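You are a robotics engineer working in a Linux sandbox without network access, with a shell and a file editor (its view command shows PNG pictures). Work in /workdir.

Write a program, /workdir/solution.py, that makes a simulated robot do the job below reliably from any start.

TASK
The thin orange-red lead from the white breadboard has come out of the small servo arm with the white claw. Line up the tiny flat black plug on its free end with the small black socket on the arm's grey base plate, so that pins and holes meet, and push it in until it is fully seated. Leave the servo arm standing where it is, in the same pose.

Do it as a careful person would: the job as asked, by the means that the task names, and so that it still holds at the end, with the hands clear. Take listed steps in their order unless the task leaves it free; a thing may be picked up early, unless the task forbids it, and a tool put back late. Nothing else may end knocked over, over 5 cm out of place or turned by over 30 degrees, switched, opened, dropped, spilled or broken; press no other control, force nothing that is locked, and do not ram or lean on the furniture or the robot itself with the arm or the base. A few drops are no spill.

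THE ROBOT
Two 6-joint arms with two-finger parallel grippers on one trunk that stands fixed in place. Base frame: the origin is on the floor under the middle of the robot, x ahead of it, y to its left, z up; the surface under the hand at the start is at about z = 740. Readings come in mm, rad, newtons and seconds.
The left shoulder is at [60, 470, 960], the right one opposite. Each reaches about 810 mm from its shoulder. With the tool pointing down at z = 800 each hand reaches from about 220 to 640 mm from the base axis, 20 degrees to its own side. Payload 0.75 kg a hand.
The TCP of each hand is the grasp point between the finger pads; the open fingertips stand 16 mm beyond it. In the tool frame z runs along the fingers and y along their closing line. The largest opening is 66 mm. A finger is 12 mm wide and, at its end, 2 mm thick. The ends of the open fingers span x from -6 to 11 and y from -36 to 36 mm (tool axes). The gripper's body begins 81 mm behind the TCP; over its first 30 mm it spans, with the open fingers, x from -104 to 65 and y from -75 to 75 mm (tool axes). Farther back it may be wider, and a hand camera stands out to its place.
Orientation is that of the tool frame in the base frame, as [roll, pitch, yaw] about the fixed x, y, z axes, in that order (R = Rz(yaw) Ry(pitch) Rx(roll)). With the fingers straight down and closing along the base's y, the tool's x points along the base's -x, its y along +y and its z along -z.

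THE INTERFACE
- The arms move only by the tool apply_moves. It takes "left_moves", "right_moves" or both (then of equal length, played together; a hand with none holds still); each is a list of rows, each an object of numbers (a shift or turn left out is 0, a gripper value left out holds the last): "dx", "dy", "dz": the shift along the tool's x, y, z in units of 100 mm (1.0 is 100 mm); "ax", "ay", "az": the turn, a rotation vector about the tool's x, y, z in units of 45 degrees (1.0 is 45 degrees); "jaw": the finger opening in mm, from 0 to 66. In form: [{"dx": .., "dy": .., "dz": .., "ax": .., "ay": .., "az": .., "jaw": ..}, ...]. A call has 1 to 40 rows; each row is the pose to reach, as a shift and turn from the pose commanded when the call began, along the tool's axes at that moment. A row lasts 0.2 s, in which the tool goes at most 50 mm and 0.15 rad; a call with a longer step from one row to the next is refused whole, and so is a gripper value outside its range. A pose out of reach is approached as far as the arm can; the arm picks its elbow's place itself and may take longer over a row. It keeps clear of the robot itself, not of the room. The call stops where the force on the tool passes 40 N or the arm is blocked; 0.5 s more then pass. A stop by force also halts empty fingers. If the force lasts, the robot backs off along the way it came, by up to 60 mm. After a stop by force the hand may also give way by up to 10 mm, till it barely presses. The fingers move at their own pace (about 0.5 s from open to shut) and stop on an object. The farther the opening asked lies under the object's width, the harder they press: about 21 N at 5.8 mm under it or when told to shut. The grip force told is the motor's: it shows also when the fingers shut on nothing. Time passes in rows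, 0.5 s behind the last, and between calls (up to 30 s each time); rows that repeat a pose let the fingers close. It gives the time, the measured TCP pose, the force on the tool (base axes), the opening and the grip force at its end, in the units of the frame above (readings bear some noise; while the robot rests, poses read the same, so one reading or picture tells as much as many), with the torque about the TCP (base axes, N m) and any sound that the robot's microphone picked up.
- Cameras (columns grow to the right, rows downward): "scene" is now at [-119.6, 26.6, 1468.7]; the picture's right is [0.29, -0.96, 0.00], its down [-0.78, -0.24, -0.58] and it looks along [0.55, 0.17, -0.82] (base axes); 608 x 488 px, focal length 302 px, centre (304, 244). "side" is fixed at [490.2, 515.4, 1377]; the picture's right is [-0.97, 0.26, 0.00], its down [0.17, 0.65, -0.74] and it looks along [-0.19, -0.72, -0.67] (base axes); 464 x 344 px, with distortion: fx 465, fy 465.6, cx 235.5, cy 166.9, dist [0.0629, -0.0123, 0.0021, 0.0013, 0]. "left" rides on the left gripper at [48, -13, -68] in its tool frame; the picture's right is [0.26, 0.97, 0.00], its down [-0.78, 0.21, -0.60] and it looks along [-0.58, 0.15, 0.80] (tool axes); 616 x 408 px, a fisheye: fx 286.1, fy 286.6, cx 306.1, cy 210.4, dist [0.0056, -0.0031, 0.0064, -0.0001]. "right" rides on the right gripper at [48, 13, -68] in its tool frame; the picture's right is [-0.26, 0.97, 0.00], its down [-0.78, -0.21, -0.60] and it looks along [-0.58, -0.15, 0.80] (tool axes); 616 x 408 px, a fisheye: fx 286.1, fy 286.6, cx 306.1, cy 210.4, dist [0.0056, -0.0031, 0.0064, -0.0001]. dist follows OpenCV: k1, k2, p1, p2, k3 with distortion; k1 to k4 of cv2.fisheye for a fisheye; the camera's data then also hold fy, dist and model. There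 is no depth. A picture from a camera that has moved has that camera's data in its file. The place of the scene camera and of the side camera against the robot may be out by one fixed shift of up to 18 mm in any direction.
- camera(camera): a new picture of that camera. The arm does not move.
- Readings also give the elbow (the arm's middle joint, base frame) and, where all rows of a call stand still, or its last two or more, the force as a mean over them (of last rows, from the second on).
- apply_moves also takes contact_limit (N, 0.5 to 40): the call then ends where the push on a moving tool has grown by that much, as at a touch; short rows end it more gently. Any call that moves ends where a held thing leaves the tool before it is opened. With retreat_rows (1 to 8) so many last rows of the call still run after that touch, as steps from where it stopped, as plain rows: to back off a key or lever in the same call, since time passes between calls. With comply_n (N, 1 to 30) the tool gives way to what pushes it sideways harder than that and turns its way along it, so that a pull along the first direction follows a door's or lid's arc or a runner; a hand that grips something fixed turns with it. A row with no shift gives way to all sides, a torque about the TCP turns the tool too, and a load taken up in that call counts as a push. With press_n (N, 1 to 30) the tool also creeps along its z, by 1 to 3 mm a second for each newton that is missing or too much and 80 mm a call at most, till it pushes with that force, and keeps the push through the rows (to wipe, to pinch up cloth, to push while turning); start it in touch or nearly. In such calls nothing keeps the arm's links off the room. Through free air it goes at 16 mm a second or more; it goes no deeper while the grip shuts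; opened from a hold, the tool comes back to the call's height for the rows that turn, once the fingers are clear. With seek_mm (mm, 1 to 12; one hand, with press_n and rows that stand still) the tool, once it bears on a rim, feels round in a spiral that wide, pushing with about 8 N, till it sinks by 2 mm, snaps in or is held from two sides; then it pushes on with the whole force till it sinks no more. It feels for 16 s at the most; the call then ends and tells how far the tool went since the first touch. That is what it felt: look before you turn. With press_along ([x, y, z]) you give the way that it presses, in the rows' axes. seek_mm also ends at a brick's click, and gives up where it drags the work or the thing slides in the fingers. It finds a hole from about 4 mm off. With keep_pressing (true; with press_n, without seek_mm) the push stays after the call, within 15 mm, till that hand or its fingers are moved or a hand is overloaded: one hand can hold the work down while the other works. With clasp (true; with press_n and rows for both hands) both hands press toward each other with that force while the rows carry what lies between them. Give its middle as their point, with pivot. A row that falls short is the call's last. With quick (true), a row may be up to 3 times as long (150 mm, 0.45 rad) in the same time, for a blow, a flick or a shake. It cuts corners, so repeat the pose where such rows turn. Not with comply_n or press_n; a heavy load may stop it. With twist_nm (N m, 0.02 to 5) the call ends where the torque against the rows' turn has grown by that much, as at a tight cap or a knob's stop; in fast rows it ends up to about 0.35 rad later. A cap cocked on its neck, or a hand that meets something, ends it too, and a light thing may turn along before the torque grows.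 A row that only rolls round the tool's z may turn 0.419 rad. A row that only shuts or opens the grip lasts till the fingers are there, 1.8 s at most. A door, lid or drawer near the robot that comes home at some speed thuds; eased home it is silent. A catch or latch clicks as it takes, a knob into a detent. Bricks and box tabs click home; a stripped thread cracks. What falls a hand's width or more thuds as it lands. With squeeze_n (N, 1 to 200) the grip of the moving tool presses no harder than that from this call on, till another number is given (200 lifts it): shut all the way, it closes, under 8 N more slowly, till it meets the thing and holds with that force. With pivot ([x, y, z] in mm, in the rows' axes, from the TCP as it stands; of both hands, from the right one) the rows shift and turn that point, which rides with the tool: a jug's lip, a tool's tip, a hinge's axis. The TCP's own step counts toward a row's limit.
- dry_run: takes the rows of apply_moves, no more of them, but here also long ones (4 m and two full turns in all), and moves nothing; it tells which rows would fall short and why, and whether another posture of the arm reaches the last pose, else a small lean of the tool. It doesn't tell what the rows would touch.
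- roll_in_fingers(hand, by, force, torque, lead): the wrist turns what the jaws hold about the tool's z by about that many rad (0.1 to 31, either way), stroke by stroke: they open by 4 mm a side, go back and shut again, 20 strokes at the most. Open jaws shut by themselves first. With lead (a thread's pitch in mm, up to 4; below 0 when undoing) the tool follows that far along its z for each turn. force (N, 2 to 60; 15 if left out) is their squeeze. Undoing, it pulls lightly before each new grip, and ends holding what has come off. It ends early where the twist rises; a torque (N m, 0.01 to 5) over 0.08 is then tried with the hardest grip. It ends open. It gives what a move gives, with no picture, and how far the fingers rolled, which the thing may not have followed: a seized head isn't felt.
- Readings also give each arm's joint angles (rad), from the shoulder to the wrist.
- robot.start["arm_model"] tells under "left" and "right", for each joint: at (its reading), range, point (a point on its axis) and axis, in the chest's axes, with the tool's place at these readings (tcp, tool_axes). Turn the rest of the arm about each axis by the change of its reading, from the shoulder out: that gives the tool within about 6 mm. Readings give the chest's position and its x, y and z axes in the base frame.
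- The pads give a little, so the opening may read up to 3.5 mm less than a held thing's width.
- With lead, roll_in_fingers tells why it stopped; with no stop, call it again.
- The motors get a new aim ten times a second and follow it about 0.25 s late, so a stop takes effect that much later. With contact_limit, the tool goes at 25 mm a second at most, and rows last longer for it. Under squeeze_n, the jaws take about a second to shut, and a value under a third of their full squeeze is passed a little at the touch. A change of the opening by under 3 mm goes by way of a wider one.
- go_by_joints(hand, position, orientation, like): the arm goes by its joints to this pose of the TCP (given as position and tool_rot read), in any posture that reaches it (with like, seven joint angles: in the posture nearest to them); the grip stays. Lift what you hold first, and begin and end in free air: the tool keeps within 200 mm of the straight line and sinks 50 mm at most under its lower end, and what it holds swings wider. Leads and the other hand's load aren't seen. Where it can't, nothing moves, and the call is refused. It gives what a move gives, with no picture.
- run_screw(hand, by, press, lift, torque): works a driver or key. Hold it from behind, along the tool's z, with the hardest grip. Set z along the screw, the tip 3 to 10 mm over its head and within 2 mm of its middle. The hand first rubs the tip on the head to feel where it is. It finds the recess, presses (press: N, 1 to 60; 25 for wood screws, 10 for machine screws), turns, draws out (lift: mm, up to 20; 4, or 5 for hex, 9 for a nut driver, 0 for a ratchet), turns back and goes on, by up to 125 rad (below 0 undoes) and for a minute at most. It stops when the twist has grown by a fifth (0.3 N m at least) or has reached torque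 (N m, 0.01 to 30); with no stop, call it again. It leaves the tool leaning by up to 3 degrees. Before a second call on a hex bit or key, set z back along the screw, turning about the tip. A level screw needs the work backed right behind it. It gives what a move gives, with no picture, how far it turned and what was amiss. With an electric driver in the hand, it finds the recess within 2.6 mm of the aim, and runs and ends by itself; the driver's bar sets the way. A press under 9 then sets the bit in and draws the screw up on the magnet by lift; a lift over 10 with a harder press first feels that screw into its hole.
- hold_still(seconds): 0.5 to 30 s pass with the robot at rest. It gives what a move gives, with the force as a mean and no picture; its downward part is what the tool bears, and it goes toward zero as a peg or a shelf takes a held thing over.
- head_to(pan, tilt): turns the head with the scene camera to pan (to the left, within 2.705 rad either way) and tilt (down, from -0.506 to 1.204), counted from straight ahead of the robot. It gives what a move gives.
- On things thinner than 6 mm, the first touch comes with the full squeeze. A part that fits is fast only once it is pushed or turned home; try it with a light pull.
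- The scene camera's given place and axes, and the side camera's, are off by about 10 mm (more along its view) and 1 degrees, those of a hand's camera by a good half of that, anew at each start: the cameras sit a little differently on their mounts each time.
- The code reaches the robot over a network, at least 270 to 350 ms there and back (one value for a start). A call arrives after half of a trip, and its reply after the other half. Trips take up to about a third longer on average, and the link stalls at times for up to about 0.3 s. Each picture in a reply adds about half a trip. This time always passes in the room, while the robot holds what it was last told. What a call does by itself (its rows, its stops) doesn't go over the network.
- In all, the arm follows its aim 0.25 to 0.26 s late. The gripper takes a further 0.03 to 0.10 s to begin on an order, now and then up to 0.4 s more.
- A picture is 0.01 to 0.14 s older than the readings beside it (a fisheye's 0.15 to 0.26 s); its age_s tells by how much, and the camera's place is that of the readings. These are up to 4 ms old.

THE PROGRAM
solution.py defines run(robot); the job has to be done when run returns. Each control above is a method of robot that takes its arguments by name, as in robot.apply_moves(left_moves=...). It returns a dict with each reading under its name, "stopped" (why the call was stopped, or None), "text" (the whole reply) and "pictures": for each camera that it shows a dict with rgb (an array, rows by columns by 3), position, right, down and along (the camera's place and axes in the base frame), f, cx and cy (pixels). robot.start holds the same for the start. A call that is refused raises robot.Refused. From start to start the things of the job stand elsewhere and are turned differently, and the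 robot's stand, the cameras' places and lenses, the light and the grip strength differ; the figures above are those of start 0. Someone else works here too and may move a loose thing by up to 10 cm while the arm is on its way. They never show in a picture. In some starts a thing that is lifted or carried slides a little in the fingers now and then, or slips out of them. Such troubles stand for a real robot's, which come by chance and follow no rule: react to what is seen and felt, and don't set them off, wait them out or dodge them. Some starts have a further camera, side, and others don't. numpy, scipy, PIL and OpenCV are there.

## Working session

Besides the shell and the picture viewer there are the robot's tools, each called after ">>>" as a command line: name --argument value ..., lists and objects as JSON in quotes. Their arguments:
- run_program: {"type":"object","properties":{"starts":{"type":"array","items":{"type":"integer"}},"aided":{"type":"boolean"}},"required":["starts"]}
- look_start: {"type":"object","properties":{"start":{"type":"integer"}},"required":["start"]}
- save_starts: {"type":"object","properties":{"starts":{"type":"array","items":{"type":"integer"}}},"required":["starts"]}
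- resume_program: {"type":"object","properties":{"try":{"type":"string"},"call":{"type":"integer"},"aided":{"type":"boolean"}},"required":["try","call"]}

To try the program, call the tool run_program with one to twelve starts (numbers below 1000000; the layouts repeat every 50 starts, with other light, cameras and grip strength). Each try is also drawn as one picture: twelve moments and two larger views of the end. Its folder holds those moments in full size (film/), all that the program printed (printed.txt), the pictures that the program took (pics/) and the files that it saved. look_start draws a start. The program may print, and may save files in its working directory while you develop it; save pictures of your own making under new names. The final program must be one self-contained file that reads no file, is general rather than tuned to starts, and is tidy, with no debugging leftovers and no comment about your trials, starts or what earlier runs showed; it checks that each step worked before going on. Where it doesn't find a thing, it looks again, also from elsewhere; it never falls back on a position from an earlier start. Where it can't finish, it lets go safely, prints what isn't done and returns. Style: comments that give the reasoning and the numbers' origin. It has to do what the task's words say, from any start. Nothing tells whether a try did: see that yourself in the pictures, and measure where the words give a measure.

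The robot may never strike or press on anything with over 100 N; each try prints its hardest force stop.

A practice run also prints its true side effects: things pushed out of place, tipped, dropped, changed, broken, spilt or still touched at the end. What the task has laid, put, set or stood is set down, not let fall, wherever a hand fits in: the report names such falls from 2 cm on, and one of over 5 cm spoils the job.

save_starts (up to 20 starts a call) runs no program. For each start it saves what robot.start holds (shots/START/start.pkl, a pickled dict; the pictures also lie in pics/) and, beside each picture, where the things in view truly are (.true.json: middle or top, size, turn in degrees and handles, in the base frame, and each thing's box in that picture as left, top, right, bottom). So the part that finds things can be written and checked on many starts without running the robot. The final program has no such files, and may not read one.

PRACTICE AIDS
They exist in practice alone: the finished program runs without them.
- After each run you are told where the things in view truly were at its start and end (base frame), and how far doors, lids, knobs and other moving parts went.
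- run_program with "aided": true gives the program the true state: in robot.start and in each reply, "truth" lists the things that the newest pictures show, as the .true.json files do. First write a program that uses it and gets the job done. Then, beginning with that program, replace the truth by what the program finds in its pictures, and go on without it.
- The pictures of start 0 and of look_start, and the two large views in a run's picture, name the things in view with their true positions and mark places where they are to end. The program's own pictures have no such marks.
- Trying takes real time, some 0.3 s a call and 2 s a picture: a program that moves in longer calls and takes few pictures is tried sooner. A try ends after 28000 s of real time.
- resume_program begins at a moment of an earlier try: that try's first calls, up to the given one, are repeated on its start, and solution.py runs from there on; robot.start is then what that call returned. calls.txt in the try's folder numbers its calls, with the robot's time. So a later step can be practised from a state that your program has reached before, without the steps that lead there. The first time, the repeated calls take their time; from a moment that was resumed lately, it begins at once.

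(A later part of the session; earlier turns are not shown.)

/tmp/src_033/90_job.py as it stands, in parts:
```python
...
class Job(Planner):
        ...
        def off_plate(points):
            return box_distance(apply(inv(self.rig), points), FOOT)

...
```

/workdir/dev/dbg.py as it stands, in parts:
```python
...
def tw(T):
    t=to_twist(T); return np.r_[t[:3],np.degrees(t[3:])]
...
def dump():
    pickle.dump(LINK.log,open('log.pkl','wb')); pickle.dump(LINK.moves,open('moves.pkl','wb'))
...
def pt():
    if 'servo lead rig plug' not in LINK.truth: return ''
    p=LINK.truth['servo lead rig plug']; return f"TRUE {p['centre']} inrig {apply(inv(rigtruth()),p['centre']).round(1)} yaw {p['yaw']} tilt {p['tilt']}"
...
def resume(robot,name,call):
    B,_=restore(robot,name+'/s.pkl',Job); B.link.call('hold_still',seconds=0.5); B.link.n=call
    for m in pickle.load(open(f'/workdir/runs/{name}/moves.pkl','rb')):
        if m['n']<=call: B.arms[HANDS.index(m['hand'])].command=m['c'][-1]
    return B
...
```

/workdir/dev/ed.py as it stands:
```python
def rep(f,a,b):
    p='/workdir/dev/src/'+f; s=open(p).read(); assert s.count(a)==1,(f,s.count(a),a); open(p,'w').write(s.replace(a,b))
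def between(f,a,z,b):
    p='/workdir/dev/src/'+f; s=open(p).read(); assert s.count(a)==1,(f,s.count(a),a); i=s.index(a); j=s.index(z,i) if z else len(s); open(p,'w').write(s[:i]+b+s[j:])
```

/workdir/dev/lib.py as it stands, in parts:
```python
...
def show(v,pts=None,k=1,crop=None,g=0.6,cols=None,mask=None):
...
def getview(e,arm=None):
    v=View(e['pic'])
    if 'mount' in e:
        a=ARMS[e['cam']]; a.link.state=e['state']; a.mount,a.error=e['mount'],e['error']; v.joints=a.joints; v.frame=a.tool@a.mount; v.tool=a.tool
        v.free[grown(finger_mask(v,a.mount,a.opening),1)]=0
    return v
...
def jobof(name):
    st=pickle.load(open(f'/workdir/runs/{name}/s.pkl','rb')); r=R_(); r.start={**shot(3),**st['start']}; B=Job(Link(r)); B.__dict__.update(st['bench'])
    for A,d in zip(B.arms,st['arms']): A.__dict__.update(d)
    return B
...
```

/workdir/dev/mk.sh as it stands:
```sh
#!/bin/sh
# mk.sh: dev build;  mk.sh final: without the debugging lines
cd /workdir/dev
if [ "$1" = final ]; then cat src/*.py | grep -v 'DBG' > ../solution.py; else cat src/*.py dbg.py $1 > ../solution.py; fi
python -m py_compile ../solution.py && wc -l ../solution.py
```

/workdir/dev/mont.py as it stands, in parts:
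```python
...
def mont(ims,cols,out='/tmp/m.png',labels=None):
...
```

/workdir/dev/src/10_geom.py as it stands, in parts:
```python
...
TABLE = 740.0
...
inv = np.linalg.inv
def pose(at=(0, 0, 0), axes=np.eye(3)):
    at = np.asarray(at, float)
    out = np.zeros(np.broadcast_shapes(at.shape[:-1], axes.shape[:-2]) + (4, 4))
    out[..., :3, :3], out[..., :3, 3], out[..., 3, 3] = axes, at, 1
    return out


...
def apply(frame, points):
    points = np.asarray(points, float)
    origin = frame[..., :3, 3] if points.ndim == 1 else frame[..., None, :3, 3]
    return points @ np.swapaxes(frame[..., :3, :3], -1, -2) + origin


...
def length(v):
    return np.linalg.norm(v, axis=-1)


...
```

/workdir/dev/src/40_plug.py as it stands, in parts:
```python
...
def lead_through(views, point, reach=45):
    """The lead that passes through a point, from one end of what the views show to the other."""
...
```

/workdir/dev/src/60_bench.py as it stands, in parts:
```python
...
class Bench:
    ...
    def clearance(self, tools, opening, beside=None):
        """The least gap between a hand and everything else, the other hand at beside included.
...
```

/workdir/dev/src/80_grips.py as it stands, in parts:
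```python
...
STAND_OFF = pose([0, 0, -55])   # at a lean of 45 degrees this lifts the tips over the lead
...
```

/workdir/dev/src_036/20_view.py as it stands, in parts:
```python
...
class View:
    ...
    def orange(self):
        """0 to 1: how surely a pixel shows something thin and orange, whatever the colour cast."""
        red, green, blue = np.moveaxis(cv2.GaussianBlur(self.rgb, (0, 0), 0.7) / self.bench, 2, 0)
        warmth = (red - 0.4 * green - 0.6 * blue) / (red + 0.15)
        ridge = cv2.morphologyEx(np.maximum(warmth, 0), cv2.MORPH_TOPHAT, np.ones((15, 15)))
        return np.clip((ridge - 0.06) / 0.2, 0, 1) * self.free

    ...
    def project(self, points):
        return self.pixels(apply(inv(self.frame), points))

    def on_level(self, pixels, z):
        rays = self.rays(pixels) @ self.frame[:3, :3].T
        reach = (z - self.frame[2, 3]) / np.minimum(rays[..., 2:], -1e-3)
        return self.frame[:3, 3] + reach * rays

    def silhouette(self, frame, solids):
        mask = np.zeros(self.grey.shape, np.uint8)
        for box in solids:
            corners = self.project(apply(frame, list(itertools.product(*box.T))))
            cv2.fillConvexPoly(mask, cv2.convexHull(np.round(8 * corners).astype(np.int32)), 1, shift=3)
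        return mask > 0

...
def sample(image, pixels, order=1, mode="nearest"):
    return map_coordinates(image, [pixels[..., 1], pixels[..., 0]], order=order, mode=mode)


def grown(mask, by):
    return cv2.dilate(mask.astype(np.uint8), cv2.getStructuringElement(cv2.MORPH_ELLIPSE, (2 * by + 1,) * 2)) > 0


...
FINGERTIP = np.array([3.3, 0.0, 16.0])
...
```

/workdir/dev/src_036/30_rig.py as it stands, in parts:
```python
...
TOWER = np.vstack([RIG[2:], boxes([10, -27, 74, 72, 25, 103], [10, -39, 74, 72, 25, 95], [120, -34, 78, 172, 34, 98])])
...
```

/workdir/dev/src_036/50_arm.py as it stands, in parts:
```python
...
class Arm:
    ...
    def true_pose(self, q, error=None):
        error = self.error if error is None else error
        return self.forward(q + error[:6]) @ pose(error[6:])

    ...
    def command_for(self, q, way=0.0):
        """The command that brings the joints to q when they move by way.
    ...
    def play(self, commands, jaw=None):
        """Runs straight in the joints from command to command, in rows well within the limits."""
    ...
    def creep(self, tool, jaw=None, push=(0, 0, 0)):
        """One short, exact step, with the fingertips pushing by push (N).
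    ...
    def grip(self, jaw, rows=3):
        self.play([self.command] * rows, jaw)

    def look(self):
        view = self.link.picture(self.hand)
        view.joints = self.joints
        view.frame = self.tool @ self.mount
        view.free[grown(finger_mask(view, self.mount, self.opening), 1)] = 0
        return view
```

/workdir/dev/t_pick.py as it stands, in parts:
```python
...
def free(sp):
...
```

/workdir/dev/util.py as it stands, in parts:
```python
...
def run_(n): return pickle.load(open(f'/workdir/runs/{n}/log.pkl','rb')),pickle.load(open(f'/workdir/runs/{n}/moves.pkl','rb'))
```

>>> run_program --starts '[60,63,67,102,106,115]' --aided true

```text
start 60: the program ran to its end; ended at 183 s after 87 calls; force stops 0; side effects: none; picture: runs/038_start60/film.png
truly, at the start (base frame, mm): servo lead rig plug middle [408.0, 172.0, 746.0], turned 26.0 degrees; servo claw rig middle [441.0, -59.0, 765.0], turned -17.0 degrees; crocodile clip middle [600.0, 312.0, 800.0], turned -142.0 degrees; roll wire middle [603.0, 316.0, 793.0]; tilt knob middle [563.0, 219.0, 769.0], turned to -50.0 degrees (shut -150.0, open 150.0); pan wire middle [605.0, 315.0, 794.0]; claw wire middle [616.0, 294.0, 798.0]; knob board middle [572.0, 237.0, 760.0], turned -52.0 degrees; servo lead middle [572.0, 193.0, 765.0]; claw turntable middle [440.0, -63.0, 815.0], turned to -0.0 degrees (shut -75.0, open 75.0); claw knob middle [583.0, 194.0, 769.0], turned to 0.0 degrees (shut -150.0, open 150.0); tilt wire middle [649.0, 280.0, 801.0]; claw boom middle [483.0, -81.0, 826.0], turned to -0.0 degrees (shut -25.0, open 50.0); timer chip middle [663.0, 309.0, 804.0], turned -142.0 degrees; crocodile clip middle [659.0, 238.0, 793.0], turned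 -142.0 degrees; weight disc middle [649.0, 313.0, 768.0], turned -102.0 degrees
truly, at the end (base frame, mm): servo lead rig plug middle [397.0, -24.0, 762.0], turned -19.0 degrees; servo claw rig middle [441.0, -59.0, 765.0], turned -17.0 degrees; stripboard middle [525.0, -645.0, 748.0], turned -84.0 degrees; crocodile clip middle [600.0, 312.0, 800.0], turned -142.0 degrees; pan knob middle [524.0, 269.0, 769.0], turned to -0.0 degrees (shut -150.0, open 150.0); roll wire middle [603.0, 316.0, 793.0]; pan wire middle [605.0, 315.0, 794.0]; claw wire middle [616.0, 294.0, 798.0]; roll knob middle [544.0, 244.0, 769.0], turned to -0.0 degrees (shut -150.0, open 150.0); pliers middle [607.0, -666.0, 748.0], turned -94.0 degrees; tilt wire middle [649.0, 280.0, 801.0]; tilt knob middle [563.0, 219.0, 769.0], turned to -50.0 degrees (shut -150.0, open 150.0); weight disc middle [649.0, 313.0, 768.0], turned -102.0 degrees; knob board middle [572.0, 237.0, 760.0], turned -52.0 degrees; breadboard middle [684.0, 321.0, 806.0], turned -142.0 degrees; fibreboard base plate middle [682.0, 400.0, 742.0], turned -113.0 degrees
truly, parts that move: tilt knob turns from -150 (shut) to 150 (open) degrees: -50 at the start, -50 to -50 on the way, -50 at the end; claw turntable turns from -75 (shut) to 75 (open) degrees: -0 at the start, -0 to -0 on the way, 0 at the end; claw knob turns from -150 (shut) to 150 (open) degrees: 0 at the start, 0 to 0 on the way, 0 at the end; claw boom turns from -25 (shut) to 50 (open) degrees: -0 at the start, -0.1 to -0 on the way, -0.1 at the end; claw wrist turns from -75 (shut) to 75 (open) degrees: 0 at the start, 0 to 0 on the way, 0 at the end; claw finger turns from 0 (shut) to 35 (open) degrees: 17.5 at the start, 17.5 to 17.5 on the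 way, 17.5 at the end; claw thumb turns from 0 (shut) to 35 (open) degrees: 17.5 at the start, 17.5 to 17.5 on the way, 17.5 at the end; pan knob turns from -150 (shut) to 150 (open) degrees: 0 at the start, 0 to 0 on the way, -0 at the end
stored s.pkl 29
[39] [407.3 172.9 745.5] yaw 26 tilt 0 46 grip 2.5 left w12 lean 40 open 28
slack 11.97
  [71] ['heard: snap']
snapped at step 7
END 87 182.4 TRUE [397.0, -24.0, 762.0] inrig [-52.3  20.6  22. ] yaw -19.0 tilt 0

start 63: the program ran to its end; ended at 529 s after 272 calls; force stops 0; side effects: none; picture: runs/038_start63/film.png
truly, at the start (base frame, mm): servo lead rig plug middle [334.0, -57.0, 747.0], turned 102.0 degrees; servo claw rig middle [459.0, -60.0, 765.0], turned -50.0 degrees; claw boom middle [482.0, -102.0, 826.0], turned to -0.0 degrees (shut -25.0, open 50.0); claw turntable middle [456.0, -62.0, 815.0], turned to -0.0 degrees (shut -75.0, open 75.0); claw finger middle [533.0, -179.0, 828.0], turned to 17.5 degrees (shut 0.0, open 35.0); claw wrist middle [518.0, -141.0, 815.0], turned to 0.0 degrees (shut -75.0, open 75.0); servo lead middle [536.0, 91.0, 766.0]; pan knob middle [524.0, 219.0, 769.0], turned to 0.0 degrees (shut -150.0, open 150.0); claw thumb middle [563.0, -154.0, 828.0], turned to 17.5 degrees (shut 0.0, open 35.0); roll knob middle [544.0, 194.0, 769.0], turned to -0.0 degrees (shut -150.0, open 150.0); claw knob middle [583.0, 144.0, 769.0], turned to 0.0 degrees (shut -150.0, open 150.0); knob board middle [572.0, 187.0, 760.0], turned -52.0 degrees; crocodile clip middle [600.0, 262.0, 800.0], turned -142.0 degrees; claw wire middle [616.0, 244.0, 798.0]; roll wire middle [603.0, 266.0, 793.0]; pan wire middle [605.0, 265.0, 794.0]
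truly, at the end (base frame, mm): servo lead rig plug middle [299.0, -20.0, 742.0], turned 47.0 degrees; servo claw rig middle [459.0, -60.0, 765.0], turned -50.0 degrees; crocodile clip middle [593.0, 263.0, 800.0], turned -149.0 degrees; roll wire middle [597.0, 265.0, 793.0]; pan wire middle [598.0, 264.0, 794.0]; stripboard middle [525.0, -695.0, 748.0], turned -84.0 degrees; claw finger middle [533.0, -179.0, 828.0], turned to 17.5 degrees (shut 0.0, open 35.0); claw wire middle [608.0, 243.0, 798.0]; claw wrist middle [518.0, -141.0, 815.0], turned to 0.0 degrees (shut -75.0, open 75.0); claw thumb middle [563.0, -154.0, 828.0], turned to 17.5 degrees (shut 0.0, open 35.0); tilt wire middle [639.0, 225.0, 802.0]; test cube middle [700.0, -435.0, 748.0], turned -78.0 degrees; weight disc middle [649.0, 263.0, 768.0], turned -102.0 degrees; pliers middle [607.0, -716.0, 748.0], turned -94.0 degrees; knob board middle [560.0, 190.0, 760.0], turned -56.0 degrees; fibreboard base plate middle [682.0, 351.0, 742.0], turned -113.0 degrees
truly, parts that move: claw boom turns from -25 (shut) to 50 (open) degrees: -0 at the start, -0 to -0 on the way, -0 at the end; claw turntable turns from -75 (shut) to 75 (open) degrees: -0 at the start, -0 to -0 on the way, -0 at the end; claw finger turns from 0 (shut) to 35 (open) degrees: 17.5 at the start, 17.5 to 17.5 on the way, 17.5 at the end; claw wrist turns from -75 (shut) to 75 (open) degrees: 0 at the start, 0 to 0 on the way, 0 at the end; pan knob turns from -150 (shut) to 150 (open) degrees: 0 at the start, 0 to 0 on the way, 0 at the end; claw thumb turns from 0 (shut) to 35 (open) degrees: 17.5 at the start, 17.5 to 17.5 on the way, 17.5 at the end; roll knob turns from -150 (shut) to 150 (open) degrees: -0 at the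 start, -0 to -0 on the way, 0 at the end; claw knob turns from -150 (shut) to 150 (open) degrees: 0 at the start, 0 to 0 on the way, -0 at the end
stored s.pkl 29
[40] [336.2 -58.5 746.2] yaw 101 tilt 8 26 grip 5.9 right w3 lean -11 open 27
lead 0.7 1.0
dragged 3.28 right [-59.9  66. ] 0.0
[75] [288.9   1.9 744.2] yaw 102 tilt 55 25 grip 4.9 left w12 lean 19 open 20
[93] held like this, the plug cannot be brought to the socket @seat_for<plug_in<attempt<run
[114] [288.2   3.9 743.7] yaw 103 tilt 64 32 grip 6.3 left w12 lean -11 open 20
lead 1.1 1.0
dragged 3.52 left [-32.   24.8] -0.0
[146] [265.4  25.  742.9] yaw 110 tilt 73 21 grip 7.3 left w12 lean -15 open 20
lead 0.7 1.0
dragged 3.78 left [37.1 23.3] 0.0
[178] [300.7  45.8 743.3] yaw 118 tilt 76 38 grip 7.4 left w12 lean -19 open 20
[195] the fingers are 0.0 mm apart, not on the plug as planned @sight_held<new<pick<attempt
[212] [298.1  43.  742.3] yaw 120 tilt 85 46 grip none
lead 0.7 1.0
dragged 3.28 left [ -8.7 -59.7] 0.0
[245] [301.1 -21.6 742.4] yaw 135 tilt 86 46 grip none
lead 1.4 1.0
dragged 3.28 left [-2.6  1.1] -0.0
Not done: the plug is not in its socket.
END 272 529.1 TRUE [299.0, -20.0, 742.0] inrig [-133.5  -96.9    2. ] yaw 47.0 tilt 90

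start 67: the program ran to its end; ended at 644 s after 277 calls; force stops 0; side effects: rig plug was not pressed home; picture: runs/038_start67/film.png
truly, at the start (base frame, mm): servo lead rig plug middle [347.0, -22.0, 746.0], turned -37.0 degrees; servo claw rig middle [447.0, -98.0, 765.0], turned -148.0 degrees; claw boom middle [402.0, -115.0, 826.0], turned to -0.0 degrees (shut -25.0, open 50.0); claw turntable middle [445.0, -95.0, 815.0], turned to -0.0 degrees (shut -75.0, open 75.0); claw finger middle [319.0, -154.0, 828.0], turned to 17.5 degrees (shut 0.0, open 35.0); claw thumb middle [339.0, -188.0, 828.0], turned to 17.5 degrees (shut 0.0, open 35.0); claw wrist middle [358.0, -145.0, 815.0], turned to 0.0 degrees (shut -75.0, open 75.0); servo lead middle [536.0, 118.0, 766.0]; pan knob middle [524.0, 219.0, 769.0], turned to 0.0 degrees (shut -150.0, open 150.0); knob board middle [572.0, 187.0, 760.0], turned -52.0 degrees; crocodile clip middle [600.0, 262.0, 800.0], turned -142.0 degrees; claw wire middle [616.0, 244.0, 798.0]; roll wire middle [603.0, 266.0, 793.0]; pan wire middle [605.0, 265.0, 794.0]; crocodile clip middle [659.0, 188.0, 793.0], turned -142.0 degrees; tilt wire middle [649.0, 230.0, 801.0]
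truly, at the end (base frame, mm): servo lead rig plug middle [481.0, -101.0, 758.0], turned -105.0 degrees; servo claw rig middle [446.0, -99.0, 765.0], turned -149.0 degrees; claw thumb middle [338.0, -187.0, 828.0], turned to 17.5 degrees (shut 0.0, open 35.0); stripboard middle [525.0, -695.0, 748.0], turned -84.0 degrees; claw finger middle [317.0, -153.0, 828.0], turned to 17.5 degrees (shut 0.0, open 35.0); claw wrist middle [358.0, -145.0, 815.0], turned to 0.0 degrees (shut -75.0, open 75.0); crocodile clip middle [600.0, 262.0, 800.0], turned -142.0 degrees; roll wire middle [603.0, 266.0, 793.0]; pan wire middle [605.0, 265.0, 794.0]; pan knob middle [524.0, 219.0, 769.0], turned to 0.0 degrees (shut -150.0, open 150.0); claw boom middle [402.0, -115.0, 826.0], turned to -0.1 degrees (shut -25.0, open 50.0); claw wire middle [616.0, 244.0, 798.0]; test cube middle [700.0, -435.0, 748.0], turned -78.0 degrees; pliers middle [607.0, -716.0, 748.0], turned -94.0 degrees; roll knob middle [544.0, 194.0, 769.0], turned to 0.0 degrees (shut -150.0, open 150.0); timer chip middle [663.0, 259.0, 804.0], turned -142.0 degrees
truly, parts that move: claw boom turns from -25 (shut) to 50 (open) degrees: -0 at the start, -0.1 to -0 on the way, -0.1 at the end; claw turntable turns from -75 (shut) to 75 (open) degrees: -0 at the start, -0 to -0 on the way, 0 at the end; claw finger turns from 0 (shut) to 35 (open) degrees: 17.5 at the start, 17.5 to 17.5 on the way, 17.5 at the end; claw thumb turns from 0 (shut) to 35 (open) degrees: 17.5 at the start, 17.5 to 17.5 on the way, 17.5 at the end; claw wrist turns from -75 (shut) to 75 (open) degrees: 0 at the start, 0 to 0 on the way, 0 at the end; pan knob turns from -150 (shut) to 150 (open) degrees: 0 at the start, 0 to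 0 on the way, 0 at the end; claw knob turns from -150 (shut) to 150 (open) degrees: 0 at the start, 0 to 0 on the way, -0 at the end; tilt knob turns from -150 (shut) to 150 (open) degrees: -50 at the start, -50 to -50 on the way, -50 at the end
stored s.pkl 36
[47] [347.1 -24.5 745.2] yaw -38 tilt 22 46 grip 4.0 right w3 lean -10 open 17
  [78] ['heard: snap']
snapped at step 7
  [84] ['heard: pop']
[89] the plug came out again when it was let go @attempt<run<run<<module>
[103] close views show no plug near [501. -95. 750.] @inspect<new<find_plug<attempt
[109] no lead runs toward [501. -95. 750.] @find_lead<find_plug<attempt<run
[123] close views show no plug near [348. -24. 746.] @inspect<new<find_plug<attempt
[131] close views show no plug near [ 536. -101.  746.] @inspect<new<find_plug<attempt
[137] no lead runs toward [ 536. -101.  746.] @find_lead<find_plug<attempt<run
[152] close views show no plug near [618.  73. 746.] @inspect<new<find_plug<attempt
[161] close views show no plug near [520. 323. 746.] @inspect<new<find_plug<attempt
[179] close views show no plug near [618. 149. 746.] @inspect<new<find_plug<attempt
[191] close views show no plug near [585. 135. 746.] @inspect<new<find_plug<attempt
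[209] close views show no plug near [539. 218. 746.] @inspect<new<find_plug<attempt
[217] close views show no plug near [560. 184. 746.] @inspect<new<find_plug<attempt
[234] close views show no plug near [537. 228. 746.] @inspect<new<find_plug<attempt
[253] close views show no plug near [529. 219. 759.] @inspect<new<find_plug<attempt
[269] close views show no plug near [579. 166. 746.] @inspect<new<find_plug<attempt
[270] the right hand cannot get a view of [ 446. -102.  748.] @view_of<inspect<new<find_plug
[276] no lead runs toward [ 446. -102.  740.] @find_lead<find_plug<attempt<run
[276] the plug is nowhere to be seen @find_plug<attempt<run<run
Not done: the plug is not in its socket.
END 277 643.8 TRUE [481.0, -101.0, 758.0] inrig [-29.   19.7  18. ] yaw -105.0 tilt 36

start 102: the program ran to its end; ended at 414 s after 276 calls; force stops 0; side effects: none; picture: runs/038_start102/film.png
truly, at the start (base frame, mm): servo lead rig plug middle [413.0, 40.0, 746.0], turned -84.0 degrees; servo claw rig middle [391.0, -72.0, 765.0], turned -109.0 degrees; pan knob middle [524.0, 219.0, 769.0], turned to 0.0 degrees (shut -150.0, open 150.0); roll knob middle [544.0, 194.0, 769.0], turned to -0.0 degrees (shut -150.0, open 150.0); claw boom middle [367.0, -113.0, 826.0], turned to -0.0 degrees (shut -25.0, open 50.0); tilt knob middle [563.0, 169.0, 769.0], turned to -50.0 degrees (shut -150.0, open 150.0); claw finger middle [328.0, -197.0, 828.0], turned to 17.5 degrees (shut 0.0, open 35.0); claw wrist middle [353.0, -165.0, 815.0], turned to 0.0 degrees (shut -75.0, open 75.0); knob board middle [572.0, 187.0, 760.0], turned -52.0 degrees; claw turntable middle [388.0, -71.0, 815.0], turned to -0.0 degrees (shut -75.0, open 75.0); claw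 knob middle [583.0, 144.0, 769.0], turned to 0.0 degrees (shut -150.0, open 150.0); claw thumb middle [365.0, -210.0, 828.0], turned to 17.5 degrees (shut 0.0, open 35.0); crocodile clip middle [600.0, 262.0, 800.0], turned -142.0 degrees; roll wire middle [603.0, 266.0, 793.0]; claw wire middle [616.0, 244.0, 798.0]; pan wire middle [605.0, 265.0, 794.0]
truly, at the end (base frame, mm): servo lead rig plug middle [428.0, -30.0, 762.0], turned -109.0 degrees; servo claw rig middle [391.0, -72.0, 765.0], turned -109.0 degrees; claw thumb middle [365.0, -210.0, 827.0], turned to 17.5 degrees (shut 0.0, open 35.0); claw finger middle [328.0, -197.0, 826.0], turned to 17.5 degrees (shut 0.0, open 35.0); claw wrist middle [353.0, -165.0, 813.0], turned to 0.4 degrees (shut -75.0, open 75.0); stripboard middle [525.0, -695.0, 748.0], turned -84.0 degrees; claw boom middle [367.0, -113.0, 825.0], turned to -0.8 degrees (shut -25.0, open 50.0); test cube middle [700.0, -435.0, 748.0], turned -78.0 degrees; pliers middle [607.0, -716.0, 748.0], turned -94.0 degrees; weight disc middle [649.0, 263.0, 768.0], turned -102.0 degrees; breadboard middle [684.0, 271.0, 806.0], turned -142.0 degrees; fibreboard base plate middle [682.0, 350.0, 742.0], turned -113.0 degrees; knob board middle [572.0, 187.0, 760.0], turned -52.0 degrees; screw dish middle [730.0, -510.0, 753.0], turned -90.0 degrees; claw turntable middle [388.0, -71.0, 815.0], turned to -0.0 degrees (shut -75.0, open 75.0)
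truly, parts that move: pan knob turns from -150 (shut) to 150 (open) degrees: 0 at the start, 0 to 0 on the way, 0 at the end; roll knob turns from -150 (shut) to 150 (open) degrees: -0 at the start, -0 to -0 on the way, -0 at the end; claw boom turns from -25 (shut) to 50 (open) degrees: -0 at the start, -0.8 to -0 on the way, -0.8 at the end; tilt knob turns from -150 (shut) to 150 (open) degrees: -50 at the start, -50 to -50 on the way, -50 at the end; claw finger turns from 0 (shut) to 35 (open) degrees: 17.5 at the start, 17.5 to 17.5 on the way, 17.5 at the end; claw wrist turns from -75 (shut) to 75 (open) degrees: 0 at the start, 0 to 0.4 on the way, 0.4 at the end; claw turntable turns from -75 (shut) to 75 (open) degrees: -0 at the start, -0 to -0 on the way, -0 at the end; claw knob turns from -150 (shut) to 150 (open) degrees: 0 at the start, 0 to 0 on the way, 0 at the end
stored s.pkl 34
[44] [411.   37.6 745.1] yaw -85 tilt 1 46 grip 0.6 left w12 lean 45 open 28
[209] the plug does not go into the socket @plug_in<attempt<run<run
[230] [408.4  38.2 745.1] yaw -79 tilt 1 46 grip 1.1 left w12 lean -36 open 20
  [260] ['heard: snap']
snapped at step 6
END 276 413.8 TRUE [428.0, -30.0, 762.0] inrig [-51.8  21.3  22. ] yaw -109.0 tilt 0

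start 106: the program ran to its end; ended at 181 s after 90 calls; force stops 0; side effects: none; picture: runs/038_start106/film.png
truly, at the start (base frame, mm): servo lead rig plug middle [341.0, 33.0, 746.0], turned 133.0 degrees; servo claw rig middle [475.0, -115.0, 765.0], turned -103.0 degrees; claw finger middle [424.0, -246.0, 828.0], turned to 17.5 degrees (shut 0.0, open 35.0); claw boom middle [455.0, -158.0, 826.0], turned to -0.0 degrees (shut -25.0, open 50.0); claw wrist middle [446.0, -211.0, 815.0], turned to 0.0 degrees (shut -75.0, open 75.0); claw thumb middle [463.0, -255.0, 828.0], turned to 17.5 degrees (shut 0.0, open 35.0); claw turntable middle [471.0, -114.0, 815.0], turned to -0.0 degrees (shut -75.0, open 75.0); servo lead middle [554.0, 120.0, 766.0]; knob board middle [572.0, 187.0, 760.0], turned -52.0 degrees; crocodile clip middle [600.0, 262.0, 800.0], turned -142.0 degrees; claw wire middle [616.0, 244.0, 798.0]; roll wire middle [603.0, 266.0, 793.0]; pan wire middle [605.0, 265.0, 794.0]; crocodile clip middle [659.0, 188.0, 793.0], turned -142.0 degrees; tilt wire middle [649.0, 230.0, 801.0]; weight disc middle [649.0, 263.0, 768.0], turned -102.0 degrees
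truly, at the end (base frame, mm): servo lead rig plug middle [507.0, -69.0, 762.0], turned -108.0 degrees; servo claw rig middle [475.0, -115.0, 765.0], turned -103.0 degrees; claw finger middle [424.0, -246.0, 828.0], turned to 17.5 degrees (shut 0.0, open 35.0); claw thumb middle [463.0, -255.0, 828.0], turned to 17.5 degrees (shut 0.0, open 35.0); claw wrist middle [446.0, -211.0, 815.0], turned to 0.0 degrees (shut -75.0, open 75.0); crocodile clip middle [600.0, 262.0, 800.0], turned -142.0 degrees; claw boom middle [455.0, -158.0, 826.0], turned to -0.1 degrees (shut -25.0, open 50.0); roll wire middle [603.0, 266.0, 793.0]; pan wire middle [605.0, 265.0, 794.0]; stripboard middle [525.0, -695.0, 748.0], turned -84.0 degrees; claw wire middle [616.0, 244.0, 798.0]; timer chip middle [663.0, 259.0, 804.0], turned -142.0 degrees; test cube middle [700.0, -435.0, 748.0], turned -78.0 degrees; claw turntable middle [471.0, -114.0, 815.0], turned to -0.0 degrees (shut -75.0, open 75.0); weight disc middle [649.0, 263.0, 768.0], turned -102.0 degrees; pliers middle [607.0, -716.0, 748.0], turned -94.0 degrees
truly, parts that move: claw finger turns from 0 (shut) to 35 (open) degrees: 17.5 at the start, 17.5 to 17.5 on the way, 17.5 at the end; claw boom turns from -25 (shut) to 50 (open) degrees: -0 at the start, -0.1 to -0 on the way, -0.1 at the end; claw wrist turns from -75 (shut) to 75 (open) degrees: 0 at the start, 0 to 0 on the way, 0 at the end; claw thumb turns from 0 (shut) to 35 (open) degrees: 17.5 at the start, 17.5 to 17.5 on the way, 17.5 at the end; claw turntable turns from -75 (shut) to 75 (open) degrees: -0 at the start, -0 to -0 on the way, -0 at the end; claw knob turns from -150 (shut) to 150 (open) degrees: 0 at the start, 0 to 0 on the way, 0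 at the end; tilt knob turns from -150 (shut) to 150 (open) degrees: -50 at the start, -50 to -50 on the way, -50 at the end; pan knob turns from -150 (shut) to 150 (open) degrees: 0 at the start, 0 to 0 on the way, 0 at the end
stored s.pkl 34
[44] [336.1  32.3 745.4] yaw 133 tilt 2 40 grip 3.2 left w3 lean 48 open 11
  [74] ['heard: snap']
snapped at step 5
END 90 181.3 TRUE [507.0, -69.0, 762.0] inrig [-52.   20.8  22. ] yaw -108.0 tilt 0

start 115: the program ran to its end; ended at 231 s after 115 calls; force stops 0; side effects: none; picture: runs/038_start115/film.png
truly, at the start (base frame, mm): servo lead rig plug middle [320.0, 96.0, 746.0], turned -55.0 degrees; servo claw rig middle [473.0, -77.0, 765.0], turned -105.0 degrees; claw finger middle [418.0, -206.0, 828.0], turned to 17.5 degrees (shut 0.0, open 35.0); claw boom middle [452.0, -120.0, 826.0], turned to -0.0 degrees (shut -25.0, open 50.0); claw wrist middle [441.0, -172.0, 815.0], turned to 0.0 degrees (shut -75.0, open 75.0); claw turntable middle [470.0, -76.0, 815.0], turned to -0.0 degrees (shut -75.0, open 75.0); claw thumb middle [457.0, -216.0, 828.0], turned to 17.5 degrees (shut 0.0, open 35.0); servo lead middle [527.0, 222.0, 765.0]; knob board middle [572.0, 287.0, 760.0], turned -52.0 degrees; crocodile clip middle [600.0, 362.0, 800.0], turned -142.0 degrees; claw wire middle [616.0, 344.0, 798.0]; roll wire middle [603.0, 366.0, 793.0]; pan wire middle [605.0, 365.0, 794.0]; crocodile clip middle [659.0, 288.0, 793.0], turned -142.0 degrees; tilt wire middle [649.0, 330.0, 801.0]
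truly, at the end (base frame, mm): servo lead rig plug middle [507.0, -32.0, 762.0], turned -110.0 degrees; servo claw rig middle [473.0, -77.0, 765.0], turned -105.0 degrees; stripboard middle [525.0, -595.0, 748.0], turned -84.0 degrees; claw thumb middle [456.0, -216.0, 828.0], turned to 17.5 degrees (shut 0.0, open 35.0); claw finger middle [418.0, -206.0, 828.0], turned to 17.5 degrees (shut 0.0, open 35.0); crocodile clip middle [600.0, 362.0, 800.0], turned -142.0 degrees; pan wire middle [605.0, 365.0, 794.0]; claw wrist middle [441.0, -172.0, 815.0], turned to 0.0 degrees (shut -75.0, open 75.0); pliers middle [607.0, -616.0, 748.0], turned -94.0 degrees; knob board middle [572.0, 287.0, 760.0], turned -52.0 degrees; tilt wire middle [649.0, 330.0, 801.0]; weight disc middle [649.0, 363.0, 768.0], turned -102.0 degrees; capacitor middle [675.0, 336.0, 814.0], turned -142.0 degrees; breadboard middle [684.0, 371.0, 806.0], turned -142.0 degrees; servo lead board plug middle [693.0, 367.0, 813.0], turned -142.0 degrees; crocodile clip middle [659.0, 288.0, 793.0], turned -142.0 degrees
truly, parts that move: claw finger turns from 0 (shut) to 35 (open) degrees: 17.5 at the start, 17.5 to 17.5 on the way, 17.5 at the end; claw boom turns from -25 (shut) to 50 (open) degrees: -0 at the start, -0.1 to -0 on the way, -0.1 at the end; claw wrist turns from -75 (shut) to 75 (open) degrees: 0 at the start, 0 to 0 on the way, 0 at the end; claw turntable turns from -75 (shut) to 75 (open) degrees: -0 at the start, -0 to -0 on the way, -0 at the end; claw thumb turns from 0 (shut) to 35 (open) degrees: 17.5 at the start, 17.5 to 17.5 on the way, 17.5 at the end; tilt knob turns from -150 (shut) to 150 (open) degrees: -50 at the start, -50 to -50 on the way, -50 at the end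; pan knob turns from -150 (shut) to 150 (open) degrees: 0 at the start, 0 to 0 on the way, 0 at the end; roll knob turns from -150 (shut) to 150 (open) degrees: -0 at the start, -0 to -0 on the way, 0 at the end
stored s.pkl 29
[39] [318.6  95.7 745. ] yaw -55 tilt 33 32 grip 4.4 left w3 lean 36 open 30
lead 0.7 1.0
dragged 2.75 left [61.5  4. ] 0.0
[71] [343.7 116.1 745.2] yaw -95 tilt 34 46 grip 3.6 left w3 lean 29 open 19
  [99] ['heard: snap']
snapped at step 4
END 115 230.6 TRUE [507.0, -32.0, 762.0] inrig [-52.3  21.2  22. ] yaw -110.0 tilt 0
```

```bash
cd /workdir/dev; grep -E "^(6[0-9]|7[0-9]|8[0-9]) " /workdir/runs/038_start67/detail.txt; python - <<'E'
from lib import *
L,M=run_('038_start67'); B=jobof('038_start67'); a=B.arms[1]
for m in M:
    if 77<=m['n']<=89: T=inv(B.rig)@a.true_pose(m['q']); print(m['n'],m['tag'],m['w'],m['F'],apply(T,FINGERTIP),T[:3,2])
ims=[show(getview(e),k=1,g=.7) for e in L if 60<e['n']<100 and e['cam']!='scene']
print([(e['n'],e['tag']) for e in L if 60<e['n']<100 and e['cam']!='scene'])
mont(ims[1:5],2,'/tmp/a.png')
E
```

```text
64 held 2.1 [ 0.56 -0.12  0.12] [ 0.25 -0.77 -0.13] 0.9411764705882353
64 held [340.9 -22.  758.1] yaw -9 tilt 22 TRUE [342.0, -19.0, 761.0] inrig [  47.2 -122.6   21. ] yaw -5.0 tilt 21
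65 moved 0.0013157894736842105 760
65 seat 1.5196709445190937 [0. 0. 0. 0. 0. 0.]
67 held 2.1 [-0.08 -0.04  0.44] [ 0.16 -1.3   0.06] 0.95
67 held [513.8 -77.9 781.5] yaw -133 tilt 4 TRUE [514.0, -73.0, 783.0] inrig [-70.1  14.3  43. ] yaw -132.0 tilt 5
67 seat 1.416697023411364 [0. 0. 0. 0. 0. 0.]
70 socket [ 0.27 -0.16 -0.21] [ 0.1  -0.07  0.07] 0.6
70 hover [-58.5  21.9  31.9] yaw -0 tilt 0 TRUE [508.0, -86.0, 773.0] inrig [-58.1  22.1  33. ] yaw -149.0 tilt 0
71 ins 0 [-0.46  1.13  7.77 -0.16 -0.11  0.02] [28.1, 22.1, -6.3] 2.1
72 ins 1 [-0.42  0.88  7.28  0.31  0.13 -0.06] [4.4, 2.5, -1.2] 2.1
73 ins 2 [ 1.    0.49  2.34  0.21 -0.33  0.01] [-11.3, -8.4, 3.0] 2.1
74 ins 3 [ 0.02 -0.43  2.13 -0.03  0.01 -0.  ] [25.8, 21.5, -5.8] 2.1
75 ins 4 [ 0.21 -0.31  1.62 -0.03  0.01 -0.  ] [13.9, 12.9, -0.1] 2.1
76 ins 5 [-0.    0.36 -0.21  0.2   0.01  0.05] [-16.6, -14.6, 3.8] 2.1
77 ins 6 [-0.04 -0.14 -0.19  0.02  0.01  0.11] [15.8, 13.5, -1.0] 2.1
78 ins 7 [ 0.6  -0.21 -0.98 -0.03  0.01 -0.07] [4.1, 2.8, 1.6] 2.1
78 snapped at step 7
77 creep 2.1 [15.8, 13.5, -1.0] [-51.94  21.15  20.65] [-0.01 -0.03 -1.  ]
78 creep 2.1 [4.1, 2.8, 1.6] [-51.29  21.08  19.85] [-0.01 -0.03 -1.  ]
79 creep 2.1 [20.7, 18.3, 14.0] [-51.58  21.26  19.43] [-0.01 -0.03 -1.  ]
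80 creep 2.1 [-18.5, -15.1, 4.8] [-51.31  21.29  19.74] [-0.01 -0.04 -1.  ]
81 grip 6.6 [-13.2, -10.6, 3.9] [-49.56  21.82  16.7 ] [ 0.   -0.03 -1.  ]
82 creep 6.6 [15.4, 12.5, -8.1] [-49.17  22.34  17.34] [ 0.01 -0.03 -1.  ]
83 creep 6.2 [17.1, 14.2, -7.4] [-49.46  22.47  18.72] [ 0.   -0.03 -1.  ]
84 creep 6.2 [24.9, 20.4, -7.1] [-49.83  22.43  24.58] [-0.   -0.03 -1.  ]
85 creep 6.2 [-10.0, -8.2, -4.0] [-49.77  21.67  27.11] [-0.   -0.04 -1.  ]
86 creep 6.2 [0.8, 1.6, -7.9] [-50.23  21.53  31.55] [ 0.   -0.04 -1.  ]
87 creep 6.2 [25.4, 21.7, -6.4] [-50.01  22.52  35.14] [ 0.   -0.04 -1.  ]
88 creep 6.2 [8.6, 7.4, -7.7] [-48.52  22.7   38.89] [ 0.01 -0.04 -1.  ]
89 follow 6.2 [1.3, 1.7, -8.8] [-47.98  23.96  71.7 ] [ 0.   -0.03 -1.  ]
[(64, 'sight_held'), (67, 'sight_held'), (70, 'sight_socket'), (93, 'view_of'), (95, 'view_of'), (97, 'view_of'), (99, 'view_of')]
```

View /tmp/a.png

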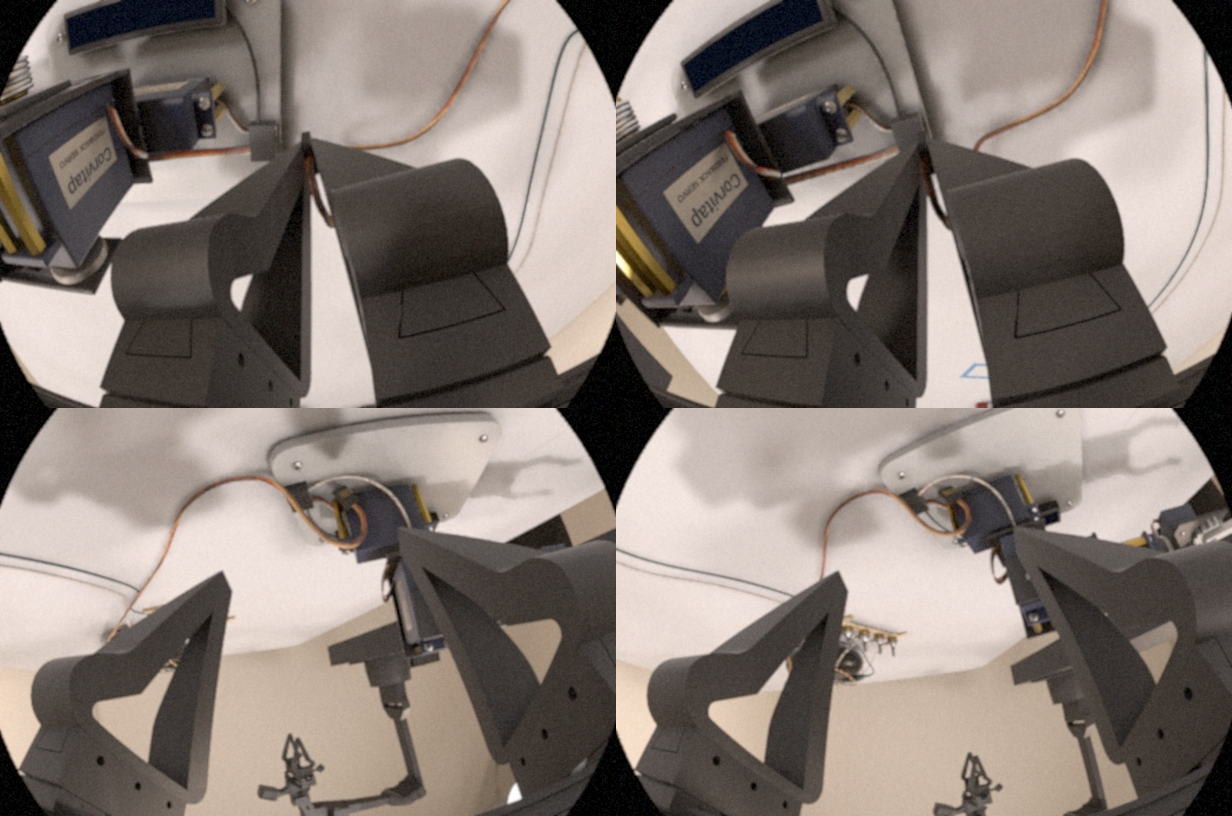

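```bash
cd /workdir/dev; cat > y7.py <<'E'
def run(robot):
    B=resume(robot,'038_start67',80); l,r=B.arms; a=r; T=a.tool
    try:
        print([B.clearance(T,a.opening+k) for k in (0,4,10,16)])
        a.play([a.command_for(a.joints)]); print(tw(inv(T)@a.tool)); a.grip(a.opening+4,5); print(tw(inv(T)@a.tool))
        a.look()
        for z in (2,4,7,10,14,18,24,32,45):
            a.creep(T@pose([0,0,-z])); a.look(); print(z,tw(inv(T)@a.tool)[:3],a.opening,pt())
    except Failed as f: print(f)
    finally: dump()
E
./mk.sh y7.py
```

```text
1740 ../solution.py
```

>>> resume_program --try "038_start67" --call 80 --aided true

```text
start 67: the program ran to its end; ended at 187 s after 22 calls; force stops 0; side effects: none; picture: runs/039_start67/film.png
truly, at the start (base frame, mm): servo lead rig plug middle [347.0, -22.0, 746.0], turned -37.0 degrees; servo claw rig middle [447.0, -98.0, 765.0], turned -148.0 degrees; claw boom middle [402.0, -115.0, 826.0], turned to -0.0 degrees (shut -25.0, open 50.0); claw turntable middle [445.0, -95.0, 815.0], turned to -0.0 degrees (shut -75.0, open 75.0); claw finger middle [319.0, -154.0, 828.0], turned to 17.5 degrees (shut 0.0, open 35.0); claw thumb middle [339.0, -188.0, 828.0], turned to 17.5 degrees (shut 0.0, open 35.0); claw wrist middle [358.0, -145.0, 815.0], turned to 0.0 degrees (shut -75.0, open 75.0); servo lead middle [536.0, 118.0, 766.0]; pan knob middle [524.0, 219.0, 769.0], turned to 0.0 degrees (shut -150.0, open 150.0); knob board middle [572.0, 187.0, 760.0], turned -52.0 degrees; crocodile clip middle [600.0, 262.0, 800.0], turned -142.0 degrees; claw wire middle [616.0, 244.0, 798.0]; roll wire middle [603.0, 266.0, 793.0]; pan wire middle [605.0, 265.0, 794.0]; crocodile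 clip middle [659.0, 188.0, 793.0], turned -142.0 degrees; tilt wire middle [649.0, 230.0, 801.0]
truly, at the end (base frame, mm): servo lead rig plug middle [502.0, -89.0, 762.0], turned -149.0 degrees; servo claw rig middle [447.0, -98.0, 765.0], turned -148.0 degrees; claw turntable middle [445.0, -95.0, 815.0], turned to 0.0 degrees (shut -75.0, open 75.0); claw boom middle [402.0, -115.0, 826.0], turned to -0.2 degrees (shut -25.0, open 50.0); claw wrist middle [359.0, -145.0, 815.0], turned to 0.1 degrees (shut -75.0, open 75.0); claw thumb middle [339.0, -188.0, 828.0], turned to 17.5 degrees (shut 0.0, open 35.0); claw finger middle [318.0, -154.0, 828.0], turned to 17.5 degrees (shut 0.0, open 35.0); servo lead middle [610.0, 66.0, 766.0]; knob board middle [572.0, 187.0, 760.0], turned -52.0 degrees; green test lead middle [781.0, -160.0, 763.0]; pan knob middle [524.0, 219.0, 769.0], turned to 0.0 degrees (shut -150.0, open 150.0); crocodile clip middle [659.0, 188.0, 793.0], turned -142.0 degrees; white test lead middle [829.0, -189.0, 762.0]; tilt wire middle [649.0, 230.0, 801.0]; claw wire middle [616.0, 244.0, 798.0]; crocodile clip middle [600.0, 262.0, 800.0], turned -142.0 degrees
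truly, parts that move: claw boom turns from -25 (shut) to 50 (open) degrees: -0 at the start, -0.2 to -0 on the way, -0.2 at the end; claw turntable turns from -75 (shut) to 75 (open) degrees: -0 at the start, -0 to -0 on the way, 0 at the end; claw finger turns from 0 (shut) to 35 (open) degrees: 17.5 at the start, 17.5 to 17.5 on the way, 17.5 at the end; claw thumb turns from 0 (shut) to 35 (open) degrees: 17.5 at the start, 17.5 to 17.5 on the way, 17.5 at the end; claw wrist turns from -75 (shut) to 75 (open) degrees: 0 at the start, 0 to 0.1 on the way, 0.1 at the end; pan knob turns from -150 (shut) to 150 (open) degrees: 0 at the start, 0 to 0 on the way, 0 at the end
[np.float64(5.090359210968018), np.float64(3.9842004776000977), np.float64(0.9843025207519531), np.float64(-1.9509305953979492)]
[-0.25  0.42 -0.21 -0.    0.   -0.  ]
[-0.41  0.68 -0.29 -0.12  0.    0.06]
2 [-0.97 -0.84 -0.58] 6.6 TRUE [502.0, -89.0, 762.0] inrig [-51.4  21.5  22. ] yaw -149.0 tilt 0
4 [-0.34 -0.82 -1.96] 6.2 TRUE [502.0, -89.0, 762.0] inrig [-51.4  21.5  22. ] yaw -149.0 tilt 0
7 [ 0.1   0.31 -6.4 ] 6.2 TRUE [502.0, -89.0, 762.0] inrig [-51.4  21.5  22. ] yaw -149.0 tilt 0
10 [-0.81  0.41 -9.03] 6.2 TRUE [502.0, -89.0, 762.0] inrig [-51.4  21.5  22. ] yaw -149.0 tilt 0
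14 [  0.37   1.16 -14.98] 6.2 TRUE [502.0, -89.0, 762.0] inrig [-51.4  21.5  22. ] yaw -149.0 tilt 0
18 [  0.6    0.08 -18.32] 6.2 TRUE [502.0, -89.0, 762.0] inrig [-51.4  21.5  22. ] yaw -149.0 tilt 0
24 [ -0.26  -0.78 -24.48] 6.2 TRUE [502.0, -89.0, 762.0] inrig [-51.4  21.5  22. ] yaw -149.0 tilt 0
32 [  0.24  -0.71 -31.97] 6.2 TRUE [502.0, -89.0, 762.0] inrig [-51.4  21.5  22. ] yaw -149.0 tilt 0
45 [  0.38  -1.99 -44.32] 6.2 TRUE [502.0, -89.0, 762.0] inrig [-51.4  21.5  22. ] yaw -149.0 tilt 0
```

```bash
cd /workdir/dev; python - <<'E'
from ed import *
between('90_job.py','        if put_down is not None:\n            # At the socket','        for tool in way[:7]','''        # Short steps at first give the lead time to slide off the fingers.
        way = arm.tool @ pose(np.outer([0.04, 0.08, 0.13, 0.19, 0.26, 0.34, 0.45, 0.6, 0.8, 1], STAND_OFF[:3, 3]))
        if put_down is not None:
            # A hand under strain would jump as it opens, and a finger would drag the plug up.
            arm.play([arm.command_for(arm.joints)])
            # At the socket the servo leaves the fingers little room to open.
            arm.grip(arm.opening + (10 if self.clearance(arm.tool, arm.opening + 10) > 8 else 5), 5)
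''')
E
cat > t.py <<'E'
from lib import *
name='038_start67'; L,M=run_(name); self=jobof(name); end=np.array([501,-95,750.])
views=[getview(e) for e in L if 103<e['n']<=109]
for view in views:
    view.free[grown(view.silhouette(self.rig, TOWER), 3)] = 0
points = np.vstack([view.on_level(np.argwhere(view.orange.T > 0.8), TABLE + z) for view in views for z in range(0, 30, 2)])
points = points[(length(points - end) < 180) & (self.off_plate(points) > 15)]
support = sum(sample(cv2.GaussianBlur(view.orange, (0, 0), 1.5), view.project(points)) for view in views)
print(np.sort(support)[-60::6],points[np.argsort(-support)[:60:6]])
leads = [lead_through(views, point) for point in points[np.argsort(-support)[:60:6]]]
print([len(l) for l in leads])
l=max(leads,key=len)
mont([show(v,v.project(l),g=.7,crop=(120,0,540,300)) for v in views],3,'/tmp/a.png')
E
python t.py
```

```text
[1.08 1.12 1.15 1.18 1.22 1.25 1.29 1.3  1.34 1.37] [[567.78 -51.45 740.  ]
 [568.08 -50.   740.  ]
 [568.39 -48.54 740.  ]
 [566.47 -54.19 742.  ]
 [567.31 -49.74 740.  ]
 [568.88 -50.04 740.  ]
 [569.01 -45.57 740.  ]
 [566.43 -51.07 742.  ]
 [533.44 -96.43 742.  ]
 [534.17 -95.54 742.  ]]
[6, 7, 6, 6, 7, 7, 7, 6, 1, 1]
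```

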